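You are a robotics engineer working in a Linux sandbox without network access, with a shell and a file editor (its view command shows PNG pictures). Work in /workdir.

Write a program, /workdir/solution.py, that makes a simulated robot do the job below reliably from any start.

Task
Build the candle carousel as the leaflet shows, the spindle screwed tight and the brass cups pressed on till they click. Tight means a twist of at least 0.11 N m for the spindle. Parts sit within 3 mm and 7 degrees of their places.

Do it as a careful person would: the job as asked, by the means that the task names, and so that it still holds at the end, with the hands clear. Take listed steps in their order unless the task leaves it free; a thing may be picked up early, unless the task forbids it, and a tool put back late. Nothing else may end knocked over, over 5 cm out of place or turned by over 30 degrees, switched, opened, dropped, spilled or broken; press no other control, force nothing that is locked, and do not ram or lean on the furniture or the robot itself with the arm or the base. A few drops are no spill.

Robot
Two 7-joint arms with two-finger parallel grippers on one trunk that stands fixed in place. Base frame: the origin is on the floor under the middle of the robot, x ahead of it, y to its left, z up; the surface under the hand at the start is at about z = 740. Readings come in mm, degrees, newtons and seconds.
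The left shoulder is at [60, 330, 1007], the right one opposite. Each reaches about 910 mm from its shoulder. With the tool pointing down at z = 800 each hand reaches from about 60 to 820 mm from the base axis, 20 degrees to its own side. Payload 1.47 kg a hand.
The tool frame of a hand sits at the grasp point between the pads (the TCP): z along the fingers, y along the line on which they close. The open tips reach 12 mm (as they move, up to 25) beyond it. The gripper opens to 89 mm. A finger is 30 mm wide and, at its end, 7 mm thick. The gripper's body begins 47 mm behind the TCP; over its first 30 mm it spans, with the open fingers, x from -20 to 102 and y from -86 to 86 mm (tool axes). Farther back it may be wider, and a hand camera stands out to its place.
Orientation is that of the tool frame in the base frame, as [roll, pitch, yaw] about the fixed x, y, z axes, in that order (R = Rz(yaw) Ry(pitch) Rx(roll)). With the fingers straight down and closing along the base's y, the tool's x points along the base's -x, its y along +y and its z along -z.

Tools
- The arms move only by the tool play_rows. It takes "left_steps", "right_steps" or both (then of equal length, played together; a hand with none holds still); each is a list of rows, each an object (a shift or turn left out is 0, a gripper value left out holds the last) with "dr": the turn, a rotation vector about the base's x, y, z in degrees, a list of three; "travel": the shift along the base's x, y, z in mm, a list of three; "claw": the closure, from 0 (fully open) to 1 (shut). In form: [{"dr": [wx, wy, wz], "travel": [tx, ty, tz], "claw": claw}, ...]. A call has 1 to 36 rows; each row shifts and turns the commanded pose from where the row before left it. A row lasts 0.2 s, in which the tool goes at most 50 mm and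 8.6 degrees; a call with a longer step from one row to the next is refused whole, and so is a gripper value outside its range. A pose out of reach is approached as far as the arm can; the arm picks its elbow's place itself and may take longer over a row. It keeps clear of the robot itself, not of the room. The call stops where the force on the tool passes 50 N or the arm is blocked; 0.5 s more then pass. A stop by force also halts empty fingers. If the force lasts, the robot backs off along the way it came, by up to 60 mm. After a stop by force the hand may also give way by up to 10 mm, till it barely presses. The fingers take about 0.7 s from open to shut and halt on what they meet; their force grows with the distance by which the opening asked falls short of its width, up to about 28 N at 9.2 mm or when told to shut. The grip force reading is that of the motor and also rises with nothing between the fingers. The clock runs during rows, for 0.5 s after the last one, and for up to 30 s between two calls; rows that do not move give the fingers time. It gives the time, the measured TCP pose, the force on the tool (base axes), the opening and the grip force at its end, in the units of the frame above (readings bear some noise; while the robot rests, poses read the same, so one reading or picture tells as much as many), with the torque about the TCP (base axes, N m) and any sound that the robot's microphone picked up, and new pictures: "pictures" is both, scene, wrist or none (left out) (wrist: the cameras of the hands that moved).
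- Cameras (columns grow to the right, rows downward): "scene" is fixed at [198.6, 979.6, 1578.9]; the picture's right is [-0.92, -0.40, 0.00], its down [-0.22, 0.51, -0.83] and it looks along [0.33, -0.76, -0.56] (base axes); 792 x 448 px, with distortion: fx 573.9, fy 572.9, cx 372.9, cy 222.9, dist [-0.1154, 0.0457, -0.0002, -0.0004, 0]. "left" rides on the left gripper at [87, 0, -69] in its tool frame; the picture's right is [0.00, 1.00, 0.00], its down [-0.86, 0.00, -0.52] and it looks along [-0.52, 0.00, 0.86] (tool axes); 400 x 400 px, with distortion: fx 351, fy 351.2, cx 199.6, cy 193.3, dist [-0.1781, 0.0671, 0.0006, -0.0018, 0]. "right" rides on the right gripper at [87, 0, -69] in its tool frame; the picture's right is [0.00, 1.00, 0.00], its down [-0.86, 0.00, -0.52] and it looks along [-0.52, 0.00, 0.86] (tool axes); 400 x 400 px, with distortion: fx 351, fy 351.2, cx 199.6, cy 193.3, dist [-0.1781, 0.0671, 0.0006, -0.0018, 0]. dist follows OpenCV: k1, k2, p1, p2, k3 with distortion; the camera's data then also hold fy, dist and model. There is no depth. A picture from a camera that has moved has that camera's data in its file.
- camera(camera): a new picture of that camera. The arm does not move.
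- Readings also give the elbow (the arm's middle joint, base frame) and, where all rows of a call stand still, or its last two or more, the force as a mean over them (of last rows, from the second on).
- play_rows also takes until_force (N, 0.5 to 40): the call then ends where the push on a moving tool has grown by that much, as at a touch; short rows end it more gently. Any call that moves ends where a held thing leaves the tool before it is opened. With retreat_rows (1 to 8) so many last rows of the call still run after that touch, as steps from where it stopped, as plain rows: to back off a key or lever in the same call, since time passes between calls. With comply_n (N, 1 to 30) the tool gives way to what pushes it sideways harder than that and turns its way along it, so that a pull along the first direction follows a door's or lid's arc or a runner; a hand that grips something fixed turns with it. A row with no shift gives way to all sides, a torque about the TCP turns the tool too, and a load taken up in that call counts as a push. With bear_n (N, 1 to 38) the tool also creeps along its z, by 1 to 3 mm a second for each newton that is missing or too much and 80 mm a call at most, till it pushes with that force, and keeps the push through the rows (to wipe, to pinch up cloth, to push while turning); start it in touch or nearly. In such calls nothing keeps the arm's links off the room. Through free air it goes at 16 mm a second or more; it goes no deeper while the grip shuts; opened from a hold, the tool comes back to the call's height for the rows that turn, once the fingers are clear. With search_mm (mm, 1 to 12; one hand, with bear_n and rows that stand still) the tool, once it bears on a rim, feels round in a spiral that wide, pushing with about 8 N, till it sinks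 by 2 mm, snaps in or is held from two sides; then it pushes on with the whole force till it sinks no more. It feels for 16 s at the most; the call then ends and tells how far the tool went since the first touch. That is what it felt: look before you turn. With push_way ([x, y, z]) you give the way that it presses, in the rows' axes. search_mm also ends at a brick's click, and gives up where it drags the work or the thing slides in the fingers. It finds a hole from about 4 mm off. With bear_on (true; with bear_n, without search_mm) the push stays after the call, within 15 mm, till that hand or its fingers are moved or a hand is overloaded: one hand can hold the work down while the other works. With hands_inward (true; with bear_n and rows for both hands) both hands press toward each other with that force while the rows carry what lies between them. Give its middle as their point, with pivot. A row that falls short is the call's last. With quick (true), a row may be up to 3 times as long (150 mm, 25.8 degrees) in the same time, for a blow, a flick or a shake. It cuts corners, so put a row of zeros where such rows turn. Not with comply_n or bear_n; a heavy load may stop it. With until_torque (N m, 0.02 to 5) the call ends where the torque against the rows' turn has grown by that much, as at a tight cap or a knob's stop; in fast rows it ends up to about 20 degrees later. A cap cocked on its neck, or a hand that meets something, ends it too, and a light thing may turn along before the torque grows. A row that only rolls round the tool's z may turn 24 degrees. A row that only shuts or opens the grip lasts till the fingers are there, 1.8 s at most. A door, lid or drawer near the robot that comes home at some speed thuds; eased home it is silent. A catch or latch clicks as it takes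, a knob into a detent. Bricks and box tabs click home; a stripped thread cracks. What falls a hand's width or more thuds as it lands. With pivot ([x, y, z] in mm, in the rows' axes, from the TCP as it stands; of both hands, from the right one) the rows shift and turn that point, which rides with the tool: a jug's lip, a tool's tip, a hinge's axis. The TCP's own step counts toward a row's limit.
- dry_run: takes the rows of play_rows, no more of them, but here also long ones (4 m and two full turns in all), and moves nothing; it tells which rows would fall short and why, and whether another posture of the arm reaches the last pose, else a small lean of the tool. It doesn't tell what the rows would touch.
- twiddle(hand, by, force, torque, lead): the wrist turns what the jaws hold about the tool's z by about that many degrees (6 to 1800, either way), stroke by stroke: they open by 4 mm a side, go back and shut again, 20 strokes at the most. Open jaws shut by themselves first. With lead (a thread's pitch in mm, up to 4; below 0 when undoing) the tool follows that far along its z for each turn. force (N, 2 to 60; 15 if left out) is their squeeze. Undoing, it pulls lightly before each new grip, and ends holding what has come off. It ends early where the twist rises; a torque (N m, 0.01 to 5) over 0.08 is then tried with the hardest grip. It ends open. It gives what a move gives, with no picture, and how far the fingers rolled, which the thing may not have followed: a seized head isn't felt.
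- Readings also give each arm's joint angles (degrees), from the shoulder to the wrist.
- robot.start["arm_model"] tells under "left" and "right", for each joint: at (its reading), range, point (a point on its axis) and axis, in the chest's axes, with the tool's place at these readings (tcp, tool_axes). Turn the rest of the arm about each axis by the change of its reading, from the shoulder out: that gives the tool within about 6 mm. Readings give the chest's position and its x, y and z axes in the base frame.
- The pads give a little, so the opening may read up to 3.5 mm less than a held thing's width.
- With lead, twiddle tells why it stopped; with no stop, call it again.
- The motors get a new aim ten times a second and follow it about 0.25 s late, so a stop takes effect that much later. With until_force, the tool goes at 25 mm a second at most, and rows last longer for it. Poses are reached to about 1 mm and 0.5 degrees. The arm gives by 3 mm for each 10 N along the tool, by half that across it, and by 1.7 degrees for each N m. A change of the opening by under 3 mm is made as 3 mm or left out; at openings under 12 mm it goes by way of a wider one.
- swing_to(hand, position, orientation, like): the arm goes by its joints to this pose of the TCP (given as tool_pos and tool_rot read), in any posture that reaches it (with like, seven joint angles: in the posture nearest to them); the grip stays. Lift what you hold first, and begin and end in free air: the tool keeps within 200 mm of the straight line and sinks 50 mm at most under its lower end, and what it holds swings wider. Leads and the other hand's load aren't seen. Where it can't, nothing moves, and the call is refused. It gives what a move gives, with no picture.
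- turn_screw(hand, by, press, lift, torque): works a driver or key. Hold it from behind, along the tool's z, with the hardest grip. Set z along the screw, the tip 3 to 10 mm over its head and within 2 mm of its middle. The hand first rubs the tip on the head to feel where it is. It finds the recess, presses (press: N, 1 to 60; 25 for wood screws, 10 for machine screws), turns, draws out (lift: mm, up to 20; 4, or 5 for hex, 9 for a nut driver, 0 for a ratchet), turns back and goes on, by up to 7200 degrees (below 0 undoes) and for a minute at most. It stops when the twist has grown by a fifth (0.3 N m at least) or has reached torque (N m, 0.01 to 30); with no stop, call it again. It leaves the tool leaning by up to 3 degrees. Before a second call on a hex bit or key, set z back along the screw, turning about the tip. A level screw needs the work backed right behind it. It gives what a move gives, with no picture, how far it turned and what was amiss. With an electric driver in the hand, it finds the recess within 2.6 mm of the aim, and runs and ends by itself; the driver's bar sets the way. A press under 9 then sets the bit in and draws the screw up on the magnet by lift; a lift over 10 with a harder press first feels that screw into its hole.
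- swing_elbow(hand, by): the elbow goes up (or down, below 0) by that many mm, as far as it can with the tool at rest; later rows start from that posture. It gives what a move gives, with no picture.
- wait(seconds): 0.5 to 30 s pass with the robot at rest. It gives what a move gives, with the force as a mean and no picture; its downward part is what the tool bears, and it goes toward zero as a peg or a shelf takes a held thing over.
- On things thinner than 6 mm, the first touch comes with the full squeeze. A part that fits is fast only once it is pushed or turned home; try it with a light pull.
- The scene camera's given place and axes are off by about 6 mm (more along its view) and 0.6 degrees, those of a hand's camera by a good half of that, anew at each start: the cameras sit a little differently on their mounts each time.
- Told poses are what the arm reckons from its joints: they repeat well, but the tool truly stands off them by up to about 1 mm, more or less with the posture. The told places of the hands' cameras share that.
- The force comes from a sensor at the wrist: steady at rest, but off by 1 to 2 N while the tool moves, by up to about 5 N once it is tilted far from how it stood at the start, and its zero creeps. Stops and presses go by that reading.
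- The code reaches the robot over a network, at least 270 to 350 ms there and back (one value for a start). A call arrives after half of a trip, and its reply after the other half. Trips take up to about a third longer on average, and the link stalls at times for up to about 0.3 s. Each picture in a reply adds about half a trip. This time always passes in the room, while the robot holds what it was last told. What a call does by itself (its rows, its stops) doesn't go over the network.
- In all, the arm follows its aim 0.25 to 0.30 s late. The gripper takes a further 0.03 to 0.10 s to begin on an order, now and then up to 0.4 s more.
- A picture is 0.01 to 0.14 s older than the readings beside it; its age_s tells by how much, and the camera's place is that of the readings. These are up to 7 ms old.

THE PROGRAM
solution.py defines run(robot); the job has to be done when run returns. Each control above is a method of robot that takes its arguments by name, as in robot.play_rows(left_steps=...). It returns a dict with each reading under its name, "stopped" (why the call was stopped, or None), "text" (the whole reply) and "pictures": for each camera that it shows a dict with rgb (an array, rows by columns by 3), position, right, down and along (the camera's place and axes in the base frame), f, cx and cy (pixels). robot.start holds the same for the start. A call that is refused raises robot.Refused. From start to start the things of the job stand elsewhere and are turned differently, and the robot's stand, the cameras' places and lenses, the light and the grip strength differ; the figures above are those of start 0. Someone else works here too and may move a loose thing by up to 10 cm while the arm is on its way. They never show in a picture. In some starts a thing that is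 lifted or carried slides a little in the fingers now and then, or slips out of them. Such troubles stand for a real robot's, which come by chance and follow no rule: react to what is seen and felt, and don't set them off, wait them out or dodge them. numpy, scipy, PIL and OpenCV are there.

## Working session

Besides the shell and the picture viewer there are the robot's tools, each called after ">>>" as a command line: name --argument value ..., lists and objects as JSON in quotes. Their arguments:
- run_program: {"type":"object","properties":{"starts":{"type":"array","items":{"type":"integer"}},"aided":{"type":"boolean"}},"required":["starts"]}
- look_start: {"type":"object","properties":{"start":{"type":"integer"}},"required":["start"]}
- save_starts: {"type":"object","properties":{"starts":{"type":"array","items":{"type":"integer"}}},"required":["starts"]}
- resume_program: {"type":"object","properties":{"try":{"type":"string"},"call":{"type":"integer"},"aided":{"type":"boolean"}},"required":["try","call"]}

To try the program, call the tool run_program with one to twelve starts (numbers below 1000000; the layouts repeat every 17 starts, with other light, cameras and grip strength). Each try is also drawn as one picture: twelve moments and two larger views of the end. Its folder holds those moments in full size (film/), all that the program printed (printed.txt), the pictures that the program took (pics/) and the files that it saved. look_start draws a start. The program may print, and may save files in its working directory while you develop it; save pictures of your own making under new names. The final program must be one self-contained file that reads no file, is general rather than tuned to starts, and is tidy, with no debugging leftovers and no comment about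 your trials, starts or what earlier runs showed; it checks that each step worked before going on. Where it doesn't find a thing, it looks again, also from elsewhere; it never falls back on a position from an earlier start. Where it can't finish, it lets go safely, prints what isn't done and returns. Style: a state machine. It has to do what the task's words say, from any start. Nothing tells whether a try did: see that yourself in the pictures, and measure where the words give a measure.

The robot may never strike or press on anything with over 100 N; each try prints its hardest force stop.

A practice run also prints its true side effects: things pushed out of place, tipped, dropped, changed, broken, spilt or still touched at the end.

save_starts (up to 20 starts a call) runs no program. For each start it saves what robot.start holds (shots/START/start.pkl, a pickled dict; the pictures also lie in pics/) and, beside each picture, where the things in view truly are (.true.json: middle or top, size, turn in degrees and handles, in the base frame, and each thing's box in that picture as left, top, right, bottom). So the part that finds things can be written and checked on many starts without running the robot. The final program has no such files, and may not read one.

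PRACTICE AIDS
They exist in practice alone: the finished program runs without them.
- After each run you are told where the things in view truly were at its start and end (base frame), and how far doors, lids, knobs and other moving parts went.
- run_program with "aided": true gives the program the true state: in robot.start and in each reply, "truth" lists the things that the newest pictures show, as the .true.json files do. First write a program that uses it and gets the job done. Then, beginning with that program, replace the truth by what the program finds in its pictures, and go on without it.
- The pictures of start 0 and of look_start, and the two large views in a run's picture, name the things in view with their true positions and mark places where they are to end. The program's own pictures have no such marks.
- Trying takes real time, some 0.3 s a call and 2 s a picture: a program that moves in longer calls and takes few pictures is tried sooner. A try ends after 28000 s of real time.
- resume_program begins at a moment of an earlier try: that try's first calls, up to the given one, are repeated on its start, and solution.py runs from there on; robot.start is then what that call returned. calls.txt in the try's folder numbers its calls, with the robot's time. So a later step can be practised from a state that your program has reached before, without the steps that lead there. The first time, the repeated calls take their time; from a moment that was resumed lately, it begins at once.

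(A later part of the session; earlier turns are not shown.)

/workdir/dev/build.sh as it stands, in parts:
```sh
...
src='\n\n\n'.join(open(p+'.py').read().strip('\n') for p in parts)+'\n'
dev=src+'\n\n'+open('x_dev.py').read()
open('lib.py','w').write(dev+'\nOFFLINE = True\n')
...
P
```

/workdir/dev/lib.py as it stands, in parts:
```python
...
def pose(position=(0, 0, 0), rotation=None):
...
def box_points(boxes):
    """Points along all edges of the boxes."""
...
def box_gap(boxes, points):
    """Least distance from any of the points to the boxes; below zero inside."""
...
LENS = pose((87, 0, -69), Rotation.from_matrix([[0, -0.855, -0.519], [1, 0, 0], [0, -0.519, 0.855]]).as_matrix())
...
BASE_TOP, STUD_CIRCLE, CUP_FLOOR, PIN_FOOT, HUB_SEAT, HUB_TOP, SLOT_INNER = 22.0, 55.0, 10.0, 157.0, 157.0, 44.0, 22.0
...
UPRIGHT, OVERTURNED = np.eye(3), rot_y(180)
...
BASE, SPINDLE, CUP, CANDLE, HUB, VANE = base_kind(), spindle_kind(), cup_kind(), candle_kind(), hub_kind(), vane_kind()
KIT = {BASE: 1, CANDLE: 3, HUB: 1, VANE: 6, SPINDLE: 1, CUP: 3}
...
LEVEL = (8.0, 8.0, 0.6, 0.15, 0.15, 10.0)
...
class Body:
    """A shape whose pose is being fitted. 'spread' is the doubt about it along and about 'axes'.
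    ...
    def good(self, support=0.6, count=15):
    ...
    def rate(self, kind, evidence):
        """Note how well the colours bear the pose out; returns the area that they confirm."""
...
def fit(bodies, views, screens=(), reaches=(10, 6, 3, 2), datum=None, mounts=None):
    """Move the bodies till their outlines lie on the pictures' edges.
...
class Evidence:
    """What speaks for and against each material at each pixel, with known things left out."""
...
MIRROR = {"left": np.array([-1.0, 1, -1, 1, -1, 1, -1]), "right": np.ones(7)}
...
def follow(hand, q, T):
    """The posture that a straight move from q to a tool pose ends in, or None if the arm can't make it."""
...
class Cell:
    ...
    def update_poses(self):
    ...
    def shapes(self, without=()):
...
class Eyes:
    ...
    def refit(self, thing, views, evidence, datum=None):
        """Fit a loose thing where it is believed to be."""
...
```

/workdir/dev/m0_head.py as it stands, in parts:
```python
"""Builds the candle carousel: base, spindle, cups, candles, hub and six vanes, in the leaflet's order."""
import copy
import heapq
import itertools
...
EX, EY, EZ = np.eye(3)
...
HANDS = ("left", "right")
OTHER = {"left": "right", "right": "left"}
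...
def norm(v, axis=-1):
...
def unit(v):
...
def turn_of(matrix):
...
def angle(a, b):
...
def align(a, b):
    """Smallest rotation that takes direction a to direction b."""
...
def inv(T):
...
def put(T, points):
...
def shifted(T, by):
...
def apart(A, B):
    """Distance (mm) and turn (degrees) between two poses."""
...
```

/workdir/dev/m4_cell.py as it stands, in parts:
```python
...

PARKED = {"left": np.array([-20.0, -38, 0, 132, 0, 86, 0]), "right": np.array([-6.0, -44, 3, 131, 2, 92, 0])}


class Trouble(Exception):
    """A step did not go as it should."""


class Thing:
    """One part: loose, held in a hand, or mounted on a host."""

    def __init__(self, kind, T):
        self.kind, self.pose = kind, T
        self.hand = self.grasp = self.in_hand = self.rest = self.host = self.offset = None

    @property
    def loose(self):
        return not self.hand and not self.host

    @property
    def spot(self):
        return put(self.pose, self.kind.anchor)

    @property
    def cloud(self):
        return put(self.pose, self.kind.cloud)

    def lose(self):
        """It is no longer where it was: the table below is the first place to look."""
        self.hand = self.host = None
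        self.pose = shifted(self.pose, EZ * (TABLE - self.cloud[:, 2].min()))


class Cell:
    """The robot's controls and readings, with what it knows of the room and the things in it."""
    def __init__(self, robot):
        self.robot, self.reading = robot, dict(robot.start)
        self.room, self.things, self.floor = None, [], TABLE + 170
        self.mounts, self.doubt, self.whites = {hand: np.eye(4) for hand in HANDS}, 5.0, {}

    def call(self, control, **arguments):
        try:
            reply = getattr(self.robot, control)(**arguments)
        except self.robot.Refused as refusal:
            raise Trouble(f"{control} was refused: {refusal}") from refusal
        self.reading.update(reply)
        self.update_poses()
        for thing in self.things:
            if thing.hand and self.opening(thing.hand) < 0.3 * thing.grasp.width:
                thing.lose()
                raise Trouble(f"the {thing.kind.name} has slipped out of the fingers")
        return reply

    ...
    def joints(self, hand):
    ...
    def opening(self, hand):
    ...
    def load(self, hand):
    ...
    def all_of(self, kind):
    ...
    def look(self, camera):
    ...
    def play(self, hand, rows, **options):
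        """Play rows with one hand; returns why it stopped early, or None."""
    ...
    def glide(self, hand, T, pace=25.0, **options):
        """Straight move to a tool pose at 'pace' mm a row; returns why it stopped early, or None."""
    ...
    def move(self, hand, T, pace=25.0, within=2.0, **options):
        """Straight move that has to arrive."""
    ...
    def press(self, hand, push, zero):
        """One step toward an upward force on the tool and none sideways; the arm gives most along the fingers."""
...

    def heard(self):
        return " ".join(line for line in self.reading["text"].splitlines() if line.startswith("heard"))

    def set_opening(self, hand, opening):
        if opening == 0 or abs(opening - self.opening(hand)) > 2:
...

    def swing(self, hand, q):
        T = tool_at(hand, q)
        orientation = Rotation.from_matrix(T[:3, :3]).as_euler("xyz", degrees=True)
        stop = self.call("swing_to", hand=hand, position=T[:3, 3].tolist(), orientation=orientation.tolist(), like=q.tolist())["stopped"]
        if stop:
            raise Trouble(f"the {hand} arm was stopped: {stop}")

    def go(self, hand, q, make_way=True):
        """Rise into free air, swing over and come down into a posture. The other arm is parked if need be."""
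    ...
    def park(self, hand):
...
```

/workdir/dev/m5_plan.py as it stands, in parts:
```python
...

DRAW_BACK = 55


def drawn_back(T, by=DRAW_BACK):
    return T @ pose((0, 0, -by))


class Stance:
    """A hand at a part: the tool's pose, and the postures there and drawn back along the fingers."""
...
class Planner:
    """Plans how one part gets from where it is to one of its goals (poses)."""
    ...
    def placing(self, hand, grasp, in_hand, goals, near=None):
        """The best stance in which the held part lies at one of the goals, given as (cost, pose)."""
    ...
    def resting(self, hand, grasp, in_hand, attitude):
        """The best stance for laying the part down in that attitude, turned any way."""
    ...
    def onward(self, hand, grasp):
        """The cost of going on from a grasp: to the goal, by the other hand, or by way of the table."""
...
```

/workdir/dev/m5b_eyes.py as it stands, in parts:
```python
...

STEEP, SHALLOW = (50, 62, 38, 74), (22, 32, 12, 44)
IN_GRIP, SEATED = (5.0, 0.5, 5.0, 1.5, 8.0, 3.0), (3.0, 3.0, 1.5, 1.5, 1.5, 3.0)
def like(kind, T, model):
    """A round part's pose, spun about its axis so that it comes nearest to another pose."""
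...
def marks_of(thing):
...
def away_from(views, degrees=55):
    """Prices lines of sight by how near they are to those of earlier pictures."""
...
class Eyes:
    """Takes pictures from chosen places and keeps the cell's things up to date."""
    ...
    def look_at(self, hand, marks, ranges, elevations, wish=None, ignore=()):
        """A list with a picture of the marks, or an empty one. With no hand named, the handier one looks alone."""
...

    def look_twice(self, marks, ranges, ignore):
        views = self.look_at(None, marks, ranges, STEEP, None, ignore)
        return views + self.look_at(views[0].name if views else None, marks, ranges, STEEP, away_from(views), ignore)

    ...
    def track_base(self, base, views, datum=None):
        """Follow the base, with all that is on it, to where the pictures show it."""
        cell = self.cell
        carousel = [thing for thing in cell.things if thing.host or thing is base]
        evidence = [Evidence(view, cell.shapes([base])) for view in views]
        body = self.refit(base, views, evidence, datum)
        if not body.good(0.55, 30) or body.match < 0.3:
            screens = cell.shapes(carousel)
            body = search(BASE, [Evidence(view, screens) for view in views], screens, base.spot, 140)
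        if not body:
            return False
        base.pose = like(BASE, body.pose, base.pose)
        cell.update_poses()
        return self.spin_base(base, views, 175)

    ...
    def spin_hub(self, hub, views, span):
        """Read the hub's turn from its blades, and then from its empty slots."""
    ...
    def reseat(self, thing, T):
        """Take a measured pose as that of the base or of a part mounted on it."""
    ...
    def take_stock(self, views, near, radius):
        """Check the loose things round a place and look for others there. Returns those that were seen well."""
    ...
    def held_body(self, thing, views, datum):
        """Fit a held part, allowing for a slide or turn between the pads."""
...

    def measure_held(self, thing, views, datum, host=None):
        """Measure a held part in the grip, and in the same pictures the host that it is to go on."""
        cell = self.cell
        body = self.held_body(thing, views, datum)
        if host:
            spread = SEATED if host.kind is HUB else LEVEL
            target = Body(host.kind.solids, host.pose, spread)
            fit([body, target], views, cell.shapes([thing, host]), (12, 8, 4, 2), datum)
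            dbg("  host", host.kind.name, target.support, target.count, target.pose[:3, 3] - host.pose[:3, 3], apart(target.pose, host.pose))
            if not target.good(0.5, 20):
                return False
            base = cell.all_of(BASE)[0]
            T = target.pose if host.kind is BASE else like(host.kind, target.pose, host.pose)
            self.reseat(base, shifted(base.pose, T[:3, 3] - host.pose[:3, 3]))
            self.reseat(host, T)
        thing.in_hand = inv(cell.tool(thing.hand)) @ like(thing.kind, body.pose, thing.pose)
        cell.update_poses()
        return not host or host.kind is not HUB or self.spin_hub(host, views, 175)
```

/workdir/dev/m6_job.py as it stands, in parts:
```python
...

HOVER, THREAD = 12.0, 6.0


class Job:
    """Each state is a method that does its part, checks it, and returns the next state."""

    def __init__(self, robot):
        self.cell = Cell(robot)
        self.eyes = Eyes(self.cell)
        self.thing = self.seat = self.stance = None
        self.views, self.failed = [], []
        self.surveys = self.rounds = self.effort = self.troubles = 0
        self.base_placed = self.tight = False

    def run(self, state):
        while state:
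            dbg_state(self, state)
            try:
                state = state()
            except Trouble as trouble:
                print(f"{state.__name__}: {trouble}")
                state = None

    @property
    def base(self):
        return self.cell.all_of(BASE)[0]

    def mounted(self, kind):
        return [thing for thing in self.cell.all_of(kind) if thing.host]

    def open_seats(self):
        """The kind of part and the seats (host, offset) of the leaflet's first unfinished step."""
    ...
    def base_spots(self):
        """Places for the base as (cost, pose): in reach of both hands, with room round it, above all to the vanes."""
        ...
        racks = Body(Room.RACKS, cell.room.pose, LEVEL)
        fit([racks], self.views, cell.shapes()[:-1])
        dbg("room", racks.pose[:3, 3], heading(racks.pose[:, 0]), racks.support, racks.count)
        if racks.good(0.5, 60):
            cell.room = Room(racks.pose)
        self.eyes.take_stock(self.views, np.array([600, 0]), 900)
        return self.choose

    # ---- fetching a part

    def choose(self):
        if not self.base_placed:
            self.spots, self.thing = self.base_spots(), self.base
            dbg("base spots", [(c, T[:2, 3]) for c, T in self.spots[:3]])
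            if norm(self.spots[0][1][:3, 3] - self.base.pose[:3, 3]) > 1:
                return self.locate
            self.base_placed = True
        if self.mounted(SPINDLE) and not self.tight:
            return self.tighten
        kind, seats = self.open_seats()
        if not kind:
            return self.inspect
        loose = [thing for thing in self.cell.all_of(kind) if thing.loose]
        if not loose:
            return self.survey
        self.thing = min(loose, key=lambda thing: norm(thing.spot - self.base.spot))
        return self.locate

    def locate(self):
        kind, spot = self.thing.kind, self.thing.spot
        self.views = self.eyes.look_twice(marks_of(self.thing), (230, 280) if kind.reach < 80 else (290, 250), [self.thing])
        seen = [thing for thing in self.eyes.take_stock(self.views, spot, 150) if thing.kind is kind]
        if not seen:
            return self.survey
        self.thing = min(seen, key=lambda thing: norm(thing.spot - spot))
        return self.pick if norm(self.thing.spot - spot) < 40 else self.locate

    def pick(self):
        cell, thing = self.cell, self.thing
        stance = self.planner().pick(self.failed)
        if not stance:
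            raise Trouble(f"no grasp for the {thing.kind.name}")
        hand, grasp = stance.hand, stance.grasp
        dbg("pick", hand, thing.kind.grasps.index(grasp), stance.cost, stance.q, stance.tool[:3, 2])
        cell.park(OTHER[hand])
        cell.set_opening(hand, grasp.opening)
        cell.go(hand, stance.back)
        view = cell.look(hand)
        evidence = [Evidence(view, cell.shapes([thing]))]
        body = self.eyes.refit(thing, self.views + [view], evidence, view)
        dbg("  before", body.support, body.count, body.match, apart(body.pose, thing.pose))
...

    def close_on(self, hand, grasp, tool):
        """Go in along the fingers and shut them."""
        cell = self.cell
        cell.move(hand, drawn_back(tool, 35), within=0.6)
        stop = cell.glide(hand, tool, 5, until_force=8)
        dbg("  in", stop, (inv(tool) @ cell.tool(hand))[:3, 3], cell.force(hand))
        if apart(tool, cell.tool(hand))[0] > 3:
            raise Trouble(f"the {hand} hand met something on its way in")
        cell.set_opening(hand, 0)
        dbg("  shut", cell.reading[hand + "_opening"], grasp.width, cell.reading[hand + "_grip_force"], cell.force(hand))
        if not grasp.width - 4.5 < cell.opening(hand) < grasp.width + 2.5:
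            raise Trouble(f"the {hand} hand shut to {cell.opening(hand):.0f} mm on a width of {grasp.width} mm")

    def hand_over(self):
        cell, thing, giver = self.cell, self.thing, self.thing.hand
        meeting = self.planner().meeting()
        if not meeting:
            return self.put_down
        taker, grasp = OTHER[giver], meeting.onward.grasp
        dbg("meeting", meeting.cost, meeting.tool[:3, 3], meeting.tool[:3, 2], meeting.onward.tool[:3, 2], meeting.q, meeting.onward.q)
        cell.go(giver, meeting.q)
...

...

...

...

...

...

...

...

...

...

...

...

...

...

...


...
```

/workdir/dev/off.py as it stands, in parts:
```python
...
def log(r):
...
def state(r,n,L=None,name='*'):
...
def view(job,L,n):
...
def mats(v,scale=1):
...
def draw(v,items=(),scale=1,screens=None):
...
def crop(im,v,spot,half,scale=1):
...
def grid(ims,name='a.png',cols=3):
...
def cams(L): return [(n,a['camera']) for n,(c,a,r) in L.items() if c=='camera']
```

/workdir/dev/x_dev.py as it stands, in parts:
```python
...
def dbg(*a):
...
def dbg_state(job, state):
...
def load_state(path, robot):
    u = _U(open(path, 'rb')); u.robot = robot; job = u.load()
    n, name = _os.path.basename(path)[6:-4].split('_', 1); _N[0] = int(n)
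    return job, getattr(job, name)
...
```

View /workdir/view/a.png

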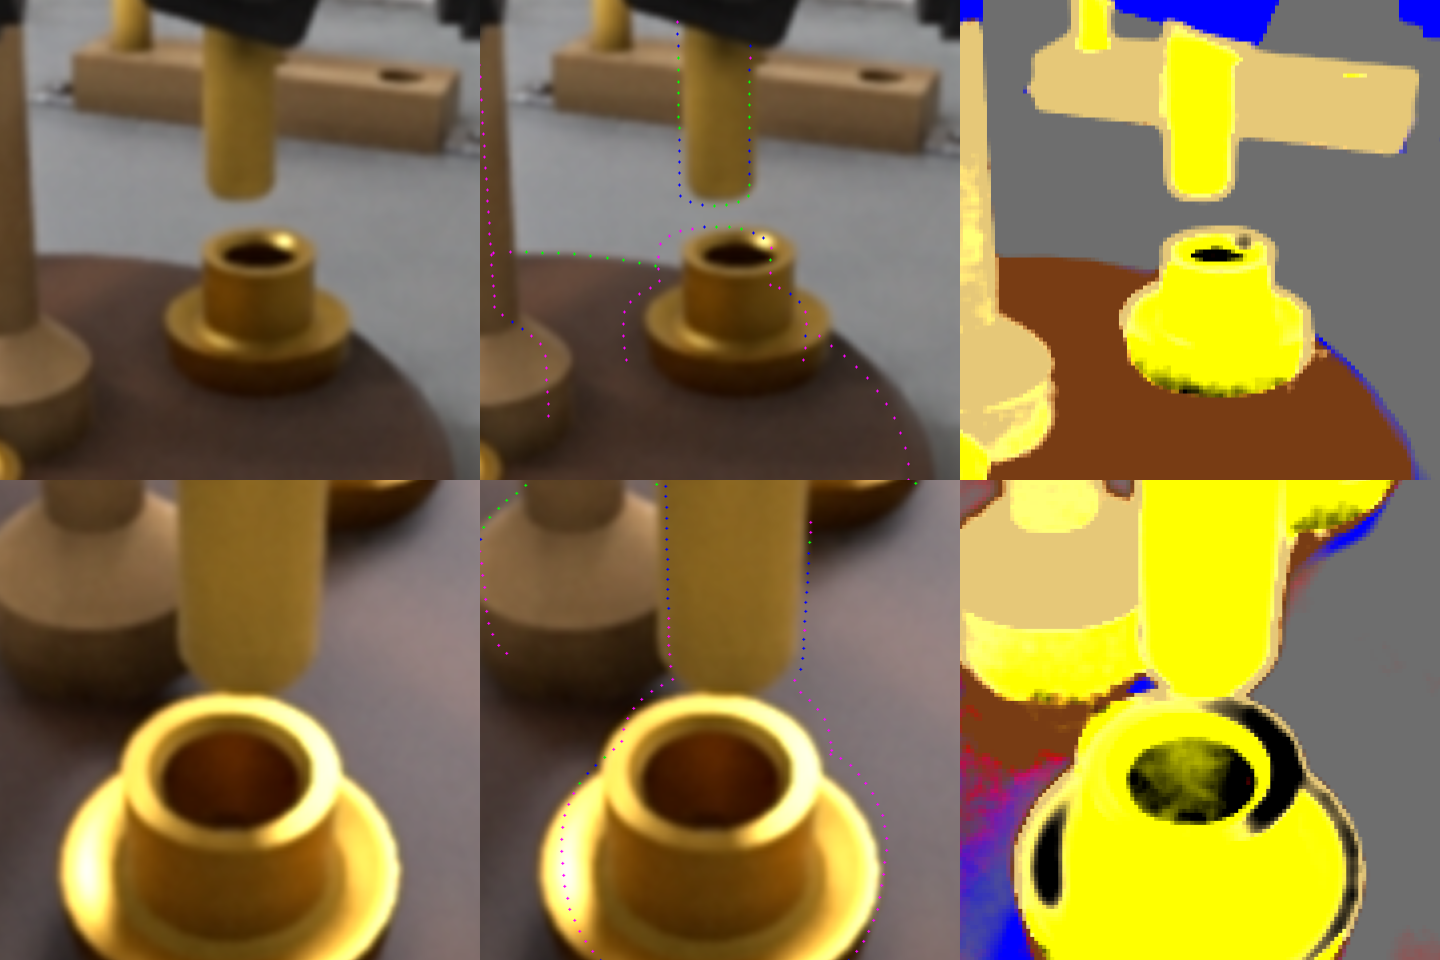

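```bash
cd /workdir/dev; cat > t7.py <<'P'
from off import *
L=log(11)
job,st=state(11,347,L)
cell=job.cell
ns=[n for n,c in cams(L) if n>347]
vs=[view(job,L,n) for n in ns]
for n in sorted(L): cell.reading.update(L[n][2])
cell.update_poses()
base=job.base
ev=[Evidence(v,cell.shapes([base])) for v in vs]
b=job.eyes.refit(base,vs,ev); print(b.support,b.count,b.match,b.pose[:3,3],[v.drift for v in vs])
base.pose=b.pose; cell.update_poses()
ims=[]
for v in vs:
    im=draw(v,[(t.kind.solids,t.pose) for t in cell.things if t.host or t.hand or t is base],2)
    ims+= [im,mats(v,2)]
grid(ims,'a.png',2)
P
python3 t7.py
```

```text
0.7682926829268293 189 0.29538067505411003 [363.68848289 208.27152669 739.79016672] [array([-1.23349976,  0.92728807, -0.2355344 ]), array([ 1.23428603, -0.92778588, -0.34740908])]
```

View /workdir/view/a.png

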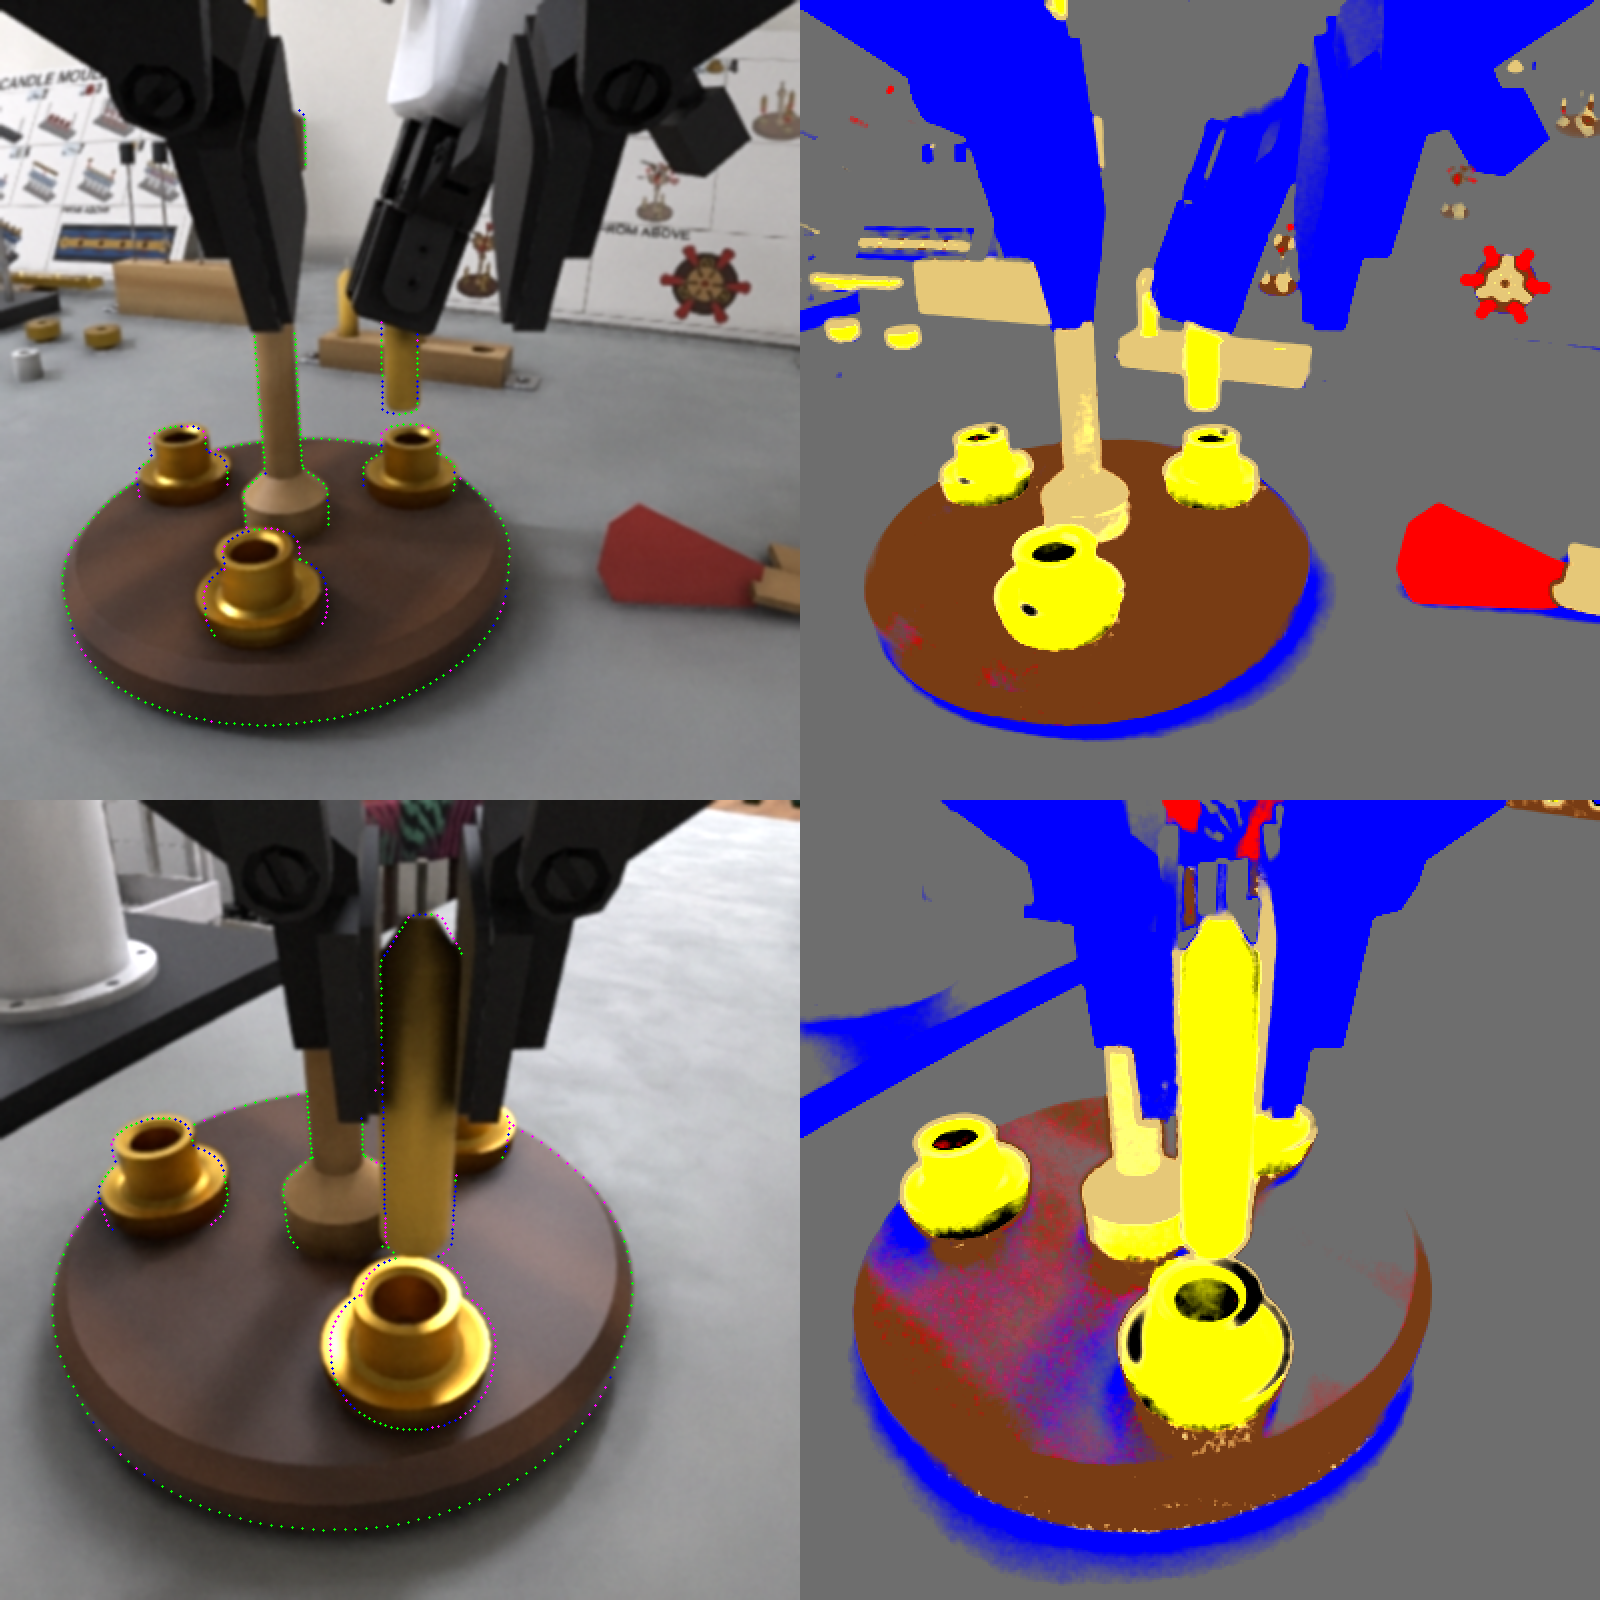

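```bash
cd /workdir/dev; python3 - <<'P'
s=open('m4_cell.py').read()
s=s.replace('''        self.mounts, self.doubt, self.whites = {hand: np.eye(4) for hand in HANDS}, 5.0, {}
''','''        self.mounts, self.doubt, self.whites = {hand: np.eye(4) for hand in HANDS}, 5.0, {}
        self.engaged, self.sounds = {}, []
''')
s=s.replace('''        self.reading.update(reply)
        self.update_poses()
''','''        self.reading.update(reply)
        self.sounds += [line for line in reply["text"].splitlines() if line.startswith("heard")]
        self.update_poses()
''')
s=s.replace('''    def heard(self):
        return " ".join(line for line in self.reading["text"].splitlines() if line.startswith("heard"))

''','')
s=s.replace('''    def swing(self''','''    def close_on(self, hand, grasp, tool):
        """Go in along the fingers and shut them."""
        self.move(hand, drawn_back(tool, 35), within=0.6)
        self.engaged[hand] = grasp.opening
        self.glide(hand, tool, 5, until_force=8)
        dbg("  in", (inv(tool) @ self.tool(hand))[:3, 3], self.force(hand))
        if apart(tool, self.tool(hand))[0] > 3:
            raise Trouble(f"the {hand} hand met something on its way in")
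        self.set_opening(hand, 0)
        dbg("  shut", self.reading[hand + "_opening"], grasp.width, self.reading[hand + "_grip_force"], self.force(hand))
        if not max(grasp.width - 4.5, 0.3 * grasp.width) < self.opening(hand) < grasp.width + 2.5:
            raise Trouble(f"the {hand} hand shut to {self.opening(hand):.0f} mm on a width of {grasp.width} mm")

    def disengage(self, hand):
        """Open the fingers as they were before the grasp, and draw them back."""
        if hand in self.engaged:
            self.set_opening(hand, self.engaged.pop(hand))
            self.move(hand, drawn_back(self.tool(hand)), 12)

    def swing(self''')
s=s.replace('''class Trouble(Exception):''','''DRAW_BACK = 55


def drawn_back(T, by=DRAW_BACK):
    return T @ pose((0, 0, -by))


class Trouble(Exception):''').replace("92, 0])}\n\n\nDRAW_BACK","92, 0])}\nDRAW_BACK")
open('m4_cell.py','w').write(s)
s=open('m5_plan.py').read()
s=s.replace('''DRAW_BACK = 55


def drawn_back(T, by=DRAW_BACK):
    return T @ pose((0, 0, -by))

''','')
open('m5_plan.py','w').write(s)

s=open('m5b_eyes.py').read()
s=s.replace('''        if not body.good(0.55, 30) or body.match < 0.3:
            screens''','''        if not body.good(0.6, 90) and (not body.good(0.5, 30) or body.match < 0.3):
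            screens''')
a=s.index("    def measure_held")
s=s[:a]+'''    def fit_with_host(self, body, thing, host, views, datum=None):
        """Fit a part and its host in the same pictures, and take over the host's pose. False if it doesn't show."""
        cell, base = self.cell, self.cell.all_of(BASE)[0]
        target = Body(host.kind.solids, host.pose, SEATED if host.kind is HUB else LEVEL)
        fit([body, target], views, cell.shapes([thing, host]), (12, 8, 4, 2), datum)
        dbg("  host", host.kind.name, target.support, target.count, target.pose[:3, 3] - host.pose[:3, 3], apart(target.pose, host.pose), [v.drift for v in views])
        if not target.good(0.5, 20):
            return False
        T = target.pose if host.kind is BASE else like(host.kind, target.pose, host.pose)
        self.reseat(base, shifted(base.pose, T[:3, 3] - host.pose[:3, 3]))
        self.reseat(host, T)
        return True

    def measure_held(self, thing, views, datum, host=None):
        """Measure a held part in the grip, and in the same pictures the host that it is to go on."""
        cell = self.cell
        body = self.held_body(thing, views, datum)
        if host and host.kind is not HUB:
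            self.track_base(cell.all_of(BASE)[0], views, datum)
        if host and not self.fit_with_host(body, thing, host, views, datum):
            return False
        thing.in_hand = inv(cell.tool(thing.hand)) @ like(thing.kind, body.pose, thing.pose)
        cell.update_poses()
        return not host or host.kind is not HUB or self.spin_hub(host, views, 175)

    def seated_body(self, thing, views):
        """Fit a mounted part; returns the body and how far (mm, degrees) it is from its seat."""
        if thing.host.kind is HUB:
            self.spin_hub(thing.host, views, 175)
        body = Body(thing.kind.solids, thing.pose)
        self.fit_with_host(body, thing, thing.host, views)
        body.rate(thing.kind, [Evidence(view, self.cell.shapes([thing])) for view in views])
        T = like(thing.kind, body.pose, thing.pose)
        off, twist = norm(put(T, thing.kind.foot) - put(thing.pose, thing.kind.foot)), apart(T, thing.pose)[1]
        dbg("  seated", thing.kind.name, body.support, body.count, body.match, body.in_sight, (inv(thing.pose) @ T)[:3, 3], turn_of((inv(thing.pose) @ T)[:3, :3]))
        return body, off, twist

    def sits(self, thing, views):
        body, off, twist = self.seated_body(thing, views)
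        return body.good(0.5) and body.match > 0.3 and off < 2.5 and twist < 5
'''
open('m5b_eyes.py','w').write(s)

s=open('m6_job.py').read()
a=s.index("HOVER, THREAD"); b=s.index("    @property\n    def base")
s=s[:a]+'''HOVER, THREAD = 12.0, 6.0
PATIENCE, MOST_STATES = 70, 700


class Job:
    """Each state is a method that does its part, checks it, and returns the next state."""

    def __init__(self, robot):
        self.cell = Cell(robot)
        self.eyes = Eyes(self.cell)
        self.thing = self.seat = None
        self.views, self.spots, self.setbacks, self.doubtful = [], [], [], []
        self.surveys = self.effort = self.to_turn = 0
        self.base_placed = self.tight = self.inspected = False

    def run(self, state):
        for _ in range(MOST_STATES):
            if not state or self.effort > PATIENCE:
                break
            dbg_state(self, state)
            self.effort += 1
            try:
                state = state()
            except (Trouble, ArithmeticError, LookupError, ValueError) as trouble:
                dbg("TROUBLE", __import__("traceback").format_exc(-2))
                print(f"{state.__name__}: {trouble}")
                state = self.recover
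        self.finish()

'''+s[b:]
a=s.index("    # ---- fetching a part")
s=s[:a]+'''    # ---- fetching a part

    def choose(self):
        cell = self.cell
        if any(thing.hand for thing in cell.things):
            return self.bring
        if not self.base_placed:
            self.spots, self.thing = self.base_spots(), self.base
            dbg("base spots", [(c, T[:2, 3]) for c, T in self.spots[:3]])
            if norm(self.spots[0][1][:3, 3] - self.base.pose[:3, 3]) > 1:
                return self.locate
            self.base_placed = True
        if self.doubtful:
            self.thing = self.doubtful.pop(0)
            return self.check_seat if self.thing.host else self.choose
        if self.mounted(SPINDLE) and not self.tight:
            return self.screw_in if self.to_turn > 0 else self.tighten
        kind, seats = self.open_seats()
        if not kind:
            return None if self.inspected else self.inspect
        loose = [thing for thing in cell.all_of(kind) if thing.loose]
        if not loose:
            return self.survey
        self.thing = min(loose, key=lambda thing: norm(thing.spot - self.base.spot) + 300 * len(self.failed_on(thing)))
        return self.locate

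    def failed_on(self, thing):
        return [grasp for spot, grasp in self.setbacks if norm(spot - thing.spot) < 25]

    def locate(self):
        kind, spot = self.thing.kind, self.thing.spot
        self.views = self.eyes.look_twice(marks_of(self.thing), (230, 280) if kind.reach < 80 else (290, 250), [self.thing])
        seen = [thing for thing in self.eyes.take_stock(self.views, spot, 150) if thing.kind is kind]
        if not seen:
            return self.survey
        self.thing = min(seen, key=lambda thing: norm(thing.spot - spot))
        return self.pick if norm(self.thing.spot - spot) < 40 else self.locate

    def pick(self):
        cell, thing = self.cell, self.thing
        stance = self.planner().pick(self.failed_on(thing))
        self.setbacks.append((thing.spot, stance and stance.grasp))
        if not stance:
            print(f"no grasp for a {thing.kind.name} as it lies")
            return self.choose
        hand, grasp, self.inspected = stance.hand, stance.grasp, False
        dbg("pick", hand, thing.kind.grasps.index(grasp), stance.cost, stance.q, stance.tool[:3, 2])
        cell.park(OTHER[hand])
        cell.set_opening(hand, grasp.opening)
        cell.go(hand, stance.back)
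        view = cell.look(hand)
        evidence = [Evidence(view, cell.shapes([thing]))]
        body = self.eyes.refit(thing, self.views + [view], evidence, view)
        dbg("  before", body.support, body.count, body.match, apart(body.pose, thing.pose))
        if not body.good() or body.match < 0.4 or norm(put(body.pose, thing.kind.anchor) - thing.spot) > 5:
            return self.locate
        part = like(thing.kind, body.pose, stance.part)
        cell.close_on(hand, grasp, part @ grasp.tool)
        thing.rest, thing.hand, thing.grasp = part[:3, :3], hand, grasp
        thing.in_hand = grasp.in_hand if not np.allclose(grasp.in_hand @ grasp.tool, np.eye(4)) else inv(cell.tool(hand)) @ part
        cell.move(hand, shifted(cell.tool(hand), EZ * 25), 5)
        return self.bring

    def hand_over(self):
        cell, thing, giver = self.cell, self.thing, self.thing.hand
        meeting = self.planner().meeting()
        if not meeting:
            return self.put_down
        taker, grasp = OTHER[giver], meeting.onward.grasp
        dbg("meeting", meeting.cost, meeting.tool[:3, 3], meeting.tool[:3, 2], meeting.onward.tool[:3, 2], meeting.q, meeting.onward.q)
        cell.go(giver, meeting.q)
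        cell.set_opening(taker, grasp.opening)
        planned = meeting.onward.tool @ grasp.in_hand
        wish = lambda sight: 0.01 * (angle(sight, meeting.onward.tool[:3, 2]) - 70) ** 2
        views = [cell.look(giver)] + self.eyes.look_at(taker, marks_of(thing), (240, 290), STEEP + (20, 5), wish, [thing])
        self.eyes.measure_held(thing, views, views[0])
        tool = like(thing.kind, thing.pose, planned) @ grasp.tool
        back = follow(taker, meeting.onward.back, drawn_back(tool))
        if back is None or not self.hands_fit(giver, grasp, tool):
            return self.hand_over
        cell.go(taker, back, False)
        views.append(cell.look(taker))
        body = self.eyes.held_body(thing, views, views[-1])
        part = like(thing.kind, body.pose, planned)
        if not self.hands_fit(giver, grasp, part @ grasp.tool):
            return self.hand_over
        cell.close_on(taker, grasp, part @ grasp.tool)
        thing.hand, thing.grasp, thing.in_hand = taker, grasp, inv(cell.tool(taker)) @ part
        cell.disengage(giver)
        return self.bring

    def hands_fit(self, giver, grasp, tool):
        return box_gap(grasp.boxes, put(inv(tool) @ self.cell.tool(giver), box_points(self.thing.grasp.boxes))) > 4

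    def put_down(self):
        """Lay the held part on a free spot: upright if it can stand, or else as it lay before."""
        cell, thing, hand = self.cell, self.thing, self.thing.hand
        planner = self.planner()
        attitudes = [UPRIGHT] * thing.kind.stands + [thing.rest] + list(thing.kind.rests[::25])
        stance = next(filter(None, (planner.resting(hand, thing.grasp, thing.in_hand, a) for a in attitudes)), None)
        if not stance:
            raise Trouble(f"no place to lay the {thing.kind.name} down")
        self.set_down(stance)
        return self.locate

    def set_down(self, stance):
        cell, hand = self.cell, self.thing.hand
        above = follow(hand, stance.q, shifted(stance.tool, EZ * HOVER))
        cell.go(hand, stance.q if above is None else above)
        cell.glide(hand, shifted(stance.tool, EZ * -3), 2, until_force=4)
        dbg("  lowered", cell.tool(hand)[2, 3] - stance.tool[2, 3], cell.force(hand))
        self.thing.hand = None
        cell.disengage(hand)

    # ---- mounting it

    def bring(self):
        cell, thing, hand = self.cell, self.thing, self.thing.hand
        planner = self.planner()
        stance = thing.grasp.fitting and planner.placing(hand, thing.grasp, thing.in_hand, planner.goals, cell.joints(hand))
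        if not stance:
            return self.hand_over
        dbg("bring", stance.cost, stance.q, stance.tool[:3, 2])
        if thing.kind is BASE:
            self.set_down(stance)
            self.base_placed = True
            return self.inspect
        above = follow(hand, stance.q, shifted(stance.tool, EZ * (thing.kind.depth + HOVER + 22 * (thing.kind is VANE))))
        if above is None:
            return self.hand_over
        cell.go(hand, above)
        self.seat = min(self.open_seats()[1], key=lambda seat: norm((seat[0].pose @ seat[1] - stance.part)[:3, 3]))
        return self.aim

    def goal_tool(self):
        host, offset = self.seat
        return like(self.thing.kind, host.pose @ offset, self.thing.pose) @ inv(self.thing.in_hand)

    def aim(self):
        """Bring the part's foot square over its seat, by the hand's own camera and the other's from the side."""
        cell, thing, hand, host = self.cell, self.thing, self.thing.hand, self.seat[0]
        foot = put(host.pose @ self.seat[1], thing.kind.foot) + EZ * thing.kind.depth
        marks = foot + np.outer((26, 18, 8, 0, -4), EZ)
        own = cell.tool(hand)[:3, :3] @ LENS[:3, 2]
        wish = lambda sight: 25 * (unit(sight[:2]) @ unit(own[:2])) ** 2
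        side = self.eyes.look_at(OTHER[hand], marks, (230, 280), SHALLOW, wish, [thing, host])
        for _ in range(5):
            views = [cell.look(hand)] + (side or [cell.look(OTHER[hand])])
            side = []
            if not self.eyes.measure_held(thing, views, views[0], host):
                raise Trouble(f"the {host.kind.name} doesn't show below the {thing.kind.name}")
            hover = shifted(self.goal_tool(), EZ * (thing.kind.depth + 5))
            miss, twist = put(hover @ thing.in_hand, thing.kind.foot) - put(thing.pose, thing.kind.foot), apart(hover, cell.tool(hand))[1]
            dbg("  aim", miss, twist)
            if norm(miss[:2]) > 15 or twist > 12:
                return self.bring
            cell.move(hand, hover, 4, 0.3)
            if norm(miss) < 1.5 and twist < max(1.5, 80 / thing.kind.reach):
                return self.mount
        raise Trouble(f"the {thing.kind.name} doesn't come to rest over its seat")

    def height(self):
        """How far the held part is above its seat."""
        return (self.cell.tool(self.thing.hand) - self.goal_tool())[2, 3]

    def mount(self):
        cell, thing, hand, kind = self.cell, self.thing, self.thing.hand, self.thing.kind
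        zero, cell.sounds = cell.force(hand), []
        stop = cell.glide(hand, shifted(self.goal_tool(), EZ * -6), 2, until_force=4)
        dbg("  touch", bool(stop), self.height(), cell.force(hand), zero)
        if kind is SPINDLE:
            home = self.height() < THREAD + 2.5 and self.catch_thread()
        elif kind is CUP:
            home = self.height() < 3.6 and self.push(zero, (10, 16, 22, 28, 34, 39, 43, 46, 48, 48))
        else:
            home = self.push(zero, (4, 6, 6)) or True
        if not home:
            cell.move(hand, shifted(self.goal_tool(), EZ * (kind.depth + HOVER)), 4)
            raise Trouble(f"the {kind.name} doesn't go home")
        thing.hand, (thing.host, thing.offset) = None, self.seat
        self.effort, self.setbacks, self.doubtful = 0, [], [thing]
        cell.disengage(hand)
        views = [cell.look(h) for h in HANDS]
        dbg("  truth", [(t["name"], t["centre"], t["tilt"]) for t in cell.reading.get("truth", []) if norm(np.array(t["centre"])[:2] - self.base.spot[:2]) < 130])
        if kind is not VANE:
            self.eyes.track_base(self.base, views)
        if kind is CUP or self.eyes.sits(thing, views):
            self.doubtful = []
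        return self.choose

    def push(self, zero, forces):
        """Press the part down harder and harder till it clicks, and ease off again. Tells whether it clicked."""
        cell, hand = self.cell, self.thing.hand
        clicked = False
        for force in forces:
            cell.press(hand, force, zero)
            dbg("  press", force, self.height(), cell.force(hand) - zero, np.array(cell.reading[hand + "_ft_torque"]))
            clicked = any("snap" in sound or "click" in sound for sound in cell.sounds)
            if clicked:
                break
        for _ in range(4):
            if cell.press(hand, 0, zero) < 4:
                break
        return clicked

    def catch_thread(self):
        """Turn the spindle back as far as the wrist goes, then forward, pressing lightly."""
        cell, hand = self.cell, self.thing.hand
        pivot = (self.thing.pose - cell.tool(hand))[:3, 3].tolist()
        back = round((cell.joints(hand)[6] * MIRROR[hand][6] + 120) / 8)
        for rows in ([{"dr": [0, 0, 8]}] * back, [{"dr": [0, 0, -8]}] * 31):
            stop = cell.play(hand, rows, bear_n=4, pivot=pivot)
            dbg("  thread", stop, self.height(), cell.force(hand), cell.joints(hand))
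        self.to_turn = 360 * THREAD
        return True

    # ---- screwing the spindle down

    def grip_collar(self):
        """Take the spindle's collar from above with the handier hand; returns the hand and its pose."""
        cell, spindle = self.cell, self.mounted(SPINDLE)[0]
        grasp, lift = next(g for g in SPINDLE.grasps if g.fitting), EZ * (BASE_TOP + 2)
        middle, before = np.array([0, 0, 0, 120, 0, 70, 0]), self.base.pose[:3, 3]
        planner = Planner(cell, spindle, [(0, shifted(self.base.pose, lift))])
        stance = min(filter(None, (planner.placing(h, grasp, grasp.in_hand, planner.goals, middle) for h in HANDS)), key=lambda s: s.cost)
        hand = stance.hand
        cell.park(OTHER[hand])
        cell.set_opening(hand, grasp.opening)
        cell.go(hand, stance.back)
        view = cell.look(hand)
        if not self.eyes.track_base(self.base, [view], view) or norm(self.base.pose[:3, 3] - before) > 20:
            raise Trouble("the base is not where it was")
        tool = shifted(stance.tool, self.base.pose[:3, 3] - before)
        dbg("  collar", hand, stance.q, tool[:3, 3] - stance.tool[:3, 3])
        cell.close_on(hand, grasp, tool)
        return hand, tool

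    def screw_in(self):
        cell = self.cell
        hand, tool = self.grip_collar()
        while self.to_turn > 30:
            reply = cell.call("twiddle", hand=hand, by=min(self.to_turn, 720), force=15, lead=1.0)
            self.to_turn -= max(90, reply["fingers rolled"])
            dbg("  twiddle", self.to_turn, reply["stopped"], cell.tool(hand)[:3, 3] - tool[:3, 3])
            axes = cell.tool(hand)[:3, :3]
            cell.move(hand, pose(tool[:3, 3], align(axes[:, 2], -EZ) @ axes), 5, 0.5)
        self.to_turn = 0
        cell.disengage(hand)
        return self.tighten

    def tighten(self):
        """Turn on in small steps, bearing down so that the base holds, till the wrist reads enough twist."""
        cell = self.cell
        hand, _ = self.grip_collar()
        zero, twists = cell.reading[hand + "_ft_torque"][2], []
        while not self.tight and len(twists) < 24:
            cell.play(hand, [{"dr": [0, 0, -1.2]}] * 4, bear_n=13 + min(len(twists) // 2, 6))
            twists.append(cell.reading[hand + "_ft_torque"][2] - zero)
            self.tight = len(twists) > 1 and min(twists[-2:]) > 0.165
        dbg("  twists", zero, twists)
        self.to_turn = 0 if self.tight else 500
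        cell.disengage(hand)
        return self.inspect

    # ---- checking the work, and getting out of trouble

    def inspect(self):
        """Look the carousel over; parts that don't clearly sit in their places get a closer look."""
        parts = [thing for thing in self.cell.things if thing.host]
        marks = np.concatenate([marks_of(thing)[::3] for thing in parts] + [marks_of(self.base)])
        tall = self.mounted(HUB)
        views = self.eyes.look_twice(marks, (380, 430) if tall else (290, 340), parts + [self.base], SIDEWAYS if tall else STEEP)
        if not self.eyes.track_base(self.base, views):
            return self.survey
        fast = [CUP] + [SPINDLE] * self.tight
        self.doubtful = [thing for thing in parts if not self.eyes.sits(thing, views) and thing.kind not in fast]
        self.inspected = True
        return self.choose

    def check_seat(self):
        thing = self.thing
        self.views = self.eyes.look_twice(marks_of(thing), (230, 280), [thing], SIDEWAYS)
        body, off, twist = self.eyes.seated_body(thing, self.views)
        if body.good(0.7, 30) and body.match > 0.5 and (off > 3.5 or twist > 7) and thing.kind is not SPINDLE:
            if not any(other.host is thing for other in self.cell.things):
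                print(f"a {thing.kind.name} sits {off:.0f} mm and {twist:.0f} degrees off: it is set anew")
                thing.host, thing.pose = None, body.pose
                return self.pick
        elif body.match < 0.1 and body.in_sight > 100:
            print(f"a {thing.kind.name} is missing from its place")
            for other in [other for other in self.cell.things if other.host is thing] + [thing]:
                other.lose()
            return self.locate
        return self.choose

    def recover(self):
        cell = self.cell
        for hand in HANDS:
            if cell.load(hand):
                cell.set_opening(hand, 0)
            else:
                cell.disengage(hand)
        if not cell.room:
            return self.orient
        return self.inspect if cell.all_of(BASE) and cell.doubt <= 1 else self.survey

    def finish(self):
        """Empty and clear the hands, and say what isn't done."""
        cell = self.cell
        for hand in HANDS:
            with contextlib.suppress(Trouble):
                if cell.load(hand):
                    self.put_down()
            with contextlib.suppress(Trouble):
                cell.disengage(hand)
        for hand in HANDS:
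            with contextlib.suppress(Trouble):
                cell.park(hand)
        undone = [f"{count - len(self.mounted(kind))} {kind.name}(s) not mounted" for kind, count in KIT.items()
                  if kind is not BASE and len(self.mounted(kind)) < count] + ["spindle not tight"] * (not self.tight)
        print("Not done: " + ", ".join(undone) if undone else "The carousel is built.")


def run(robot):
    job = Job(robot)
    job.run(job.orient)
'''
open('m6_job.py','w').write(s)
s=open('m5b_eyes.py').read()
s=s.replace("STEEP, SHALLOW = (50, 62, 38, 74), (22, 32, 12, 44)","STEEP, SIDEWAYS, SHALLOW = (50, 62, 38, 74), (36, 26, 48), (22, 32, 12, 44)")
s=s.replace('''    def look_twice(self, marks, ranges, ignore):
        views = self.look_at(None, marks, ranges, STEEP, None, ignore)
        return views + self.look_at(views[0].name if views else None, marks, ranges, STEEP, away_from(views), ignore)''','''    def look_twice(self, marks, ranges, ignore, elevations=STEEP):
        views = self.look_at(None, marks, ranges, elevations, None, ignore)
        if not views:
            raise Trouble("no camera gets a view of the place")
        return views + self.look_at(views[0].name, marks, ranges, elevations, away_from(views), ignore)''')
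open('m5b_eyes.py','w').write(s)
s=open('m0_head.py').read()
s=s.replace("import copy\n","import contextlib\nimport copy\n")
open('m0_head.py','w').write(s)
s=open('x_dev.py').read()
s=s.replace("    n, name = _os","""    fresh = Job(type('R', (), {'start': {}})())
    for a, b in ((job, fresh), (job.cell, fresh.cell)):
        for k, v in b.__dict__.items(): a.__dict__.setdefault(k, v)
    for t in job.cell.things:
        if t.hand: job.cell.engaged.setdefault(t.hand, t.grasp.opening)
    n, name = _os""")
open('x_dev.py','w').write(s)
P
./build.sh /workdir/runs/011_start0/state_0347_aim.pkl
cat > t7.py <<'P'
from off import *
L=log(11)
job,st=state(11,347,L)
try: st()
except Diverged as e: print(e)
P
python3 t7.py; tail -5 ../runs/011_start0/calls.txt
```

```text
2244 lines
   swing dq 36.2 [8.30 -37.5 11.0 135.3 -13.4 85.8 -27.2] [27.0 -24.3 12.7 143.8 -21.7 49.6 -41.8]
   swing dq 53.8 [38.2 -18.7 5.90 136.4 -23.5 76.8 -39.5] [38.0 -14.4 16.4 147.6 -48.9 23.0 -78.6]
   swing dq 46.4 [57.1 -7.10 -3.50 140.8 -28.2 57.1 -57.0] [51.3 -5.79 6.36 146.3 -67.7 10.7 -98.0]
(351, 'play_rows', 'swing_to')
349 782.1 s swing_to
350 783.5 s swing_to
351 785.4 s swing_to
352 785.7 s camera
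353 786.2 s camera
```

```bash
cd /workdir/dev; cat > t7.py <<'P'
from off import *
L=log(11)
job,st=state(11,347,L)
cell=job.cell
ns=[n for n,c in cams(L) if n>347]
vs=[view(job,L,n) for n in ns][::-1]
for n in sorted(L): cell.reading.update(L[n][2])
cell.update_poses()
for k in range(2):
    print(job.eyes.measure_held(job.thing,vs,vs[0],job.seat[0]), job.thing.pose[:3,3], job.seat[0].pose[:3,3])
ims=[]
for v in vs:
    im=draw(v,[(t.kind.solids,t.pose) for t in cell.things if t.host or t.hand],4)
    ims+= [crop(im,v,job.seat[0].spot+EZ*25,90,4)]
grid(ims,'a.png',2)
P
python3 t7.py
```

```text
  held candle 0.79 70 0.57 [0.46 0.29 0.82] (0.98 1.00)
  host cup 0.47 34 [-0.87 -0.98 -1.50] (1.99 13.3) ([-0.00 -0.00 -0.00] [-0.19 3.00 0.87])
False [405.63230187 178.23806688 797.9986309 ] [407.20678974 172.21636257 761.53831168]
  held candle 0.85 79 0.60 [-0.17 0.27 1.02] (1.07 0.77)
  host cup 0.46 33 [-1.19 -0.94 -1.64] (2.23 1.21) ([-0.00 -0.00 -0.00] [-0.23 2.70 1.04])
False [405.63230187 178.23806688 797.9986309 ] [407.20351354 172.24278164 761.53698433]
```

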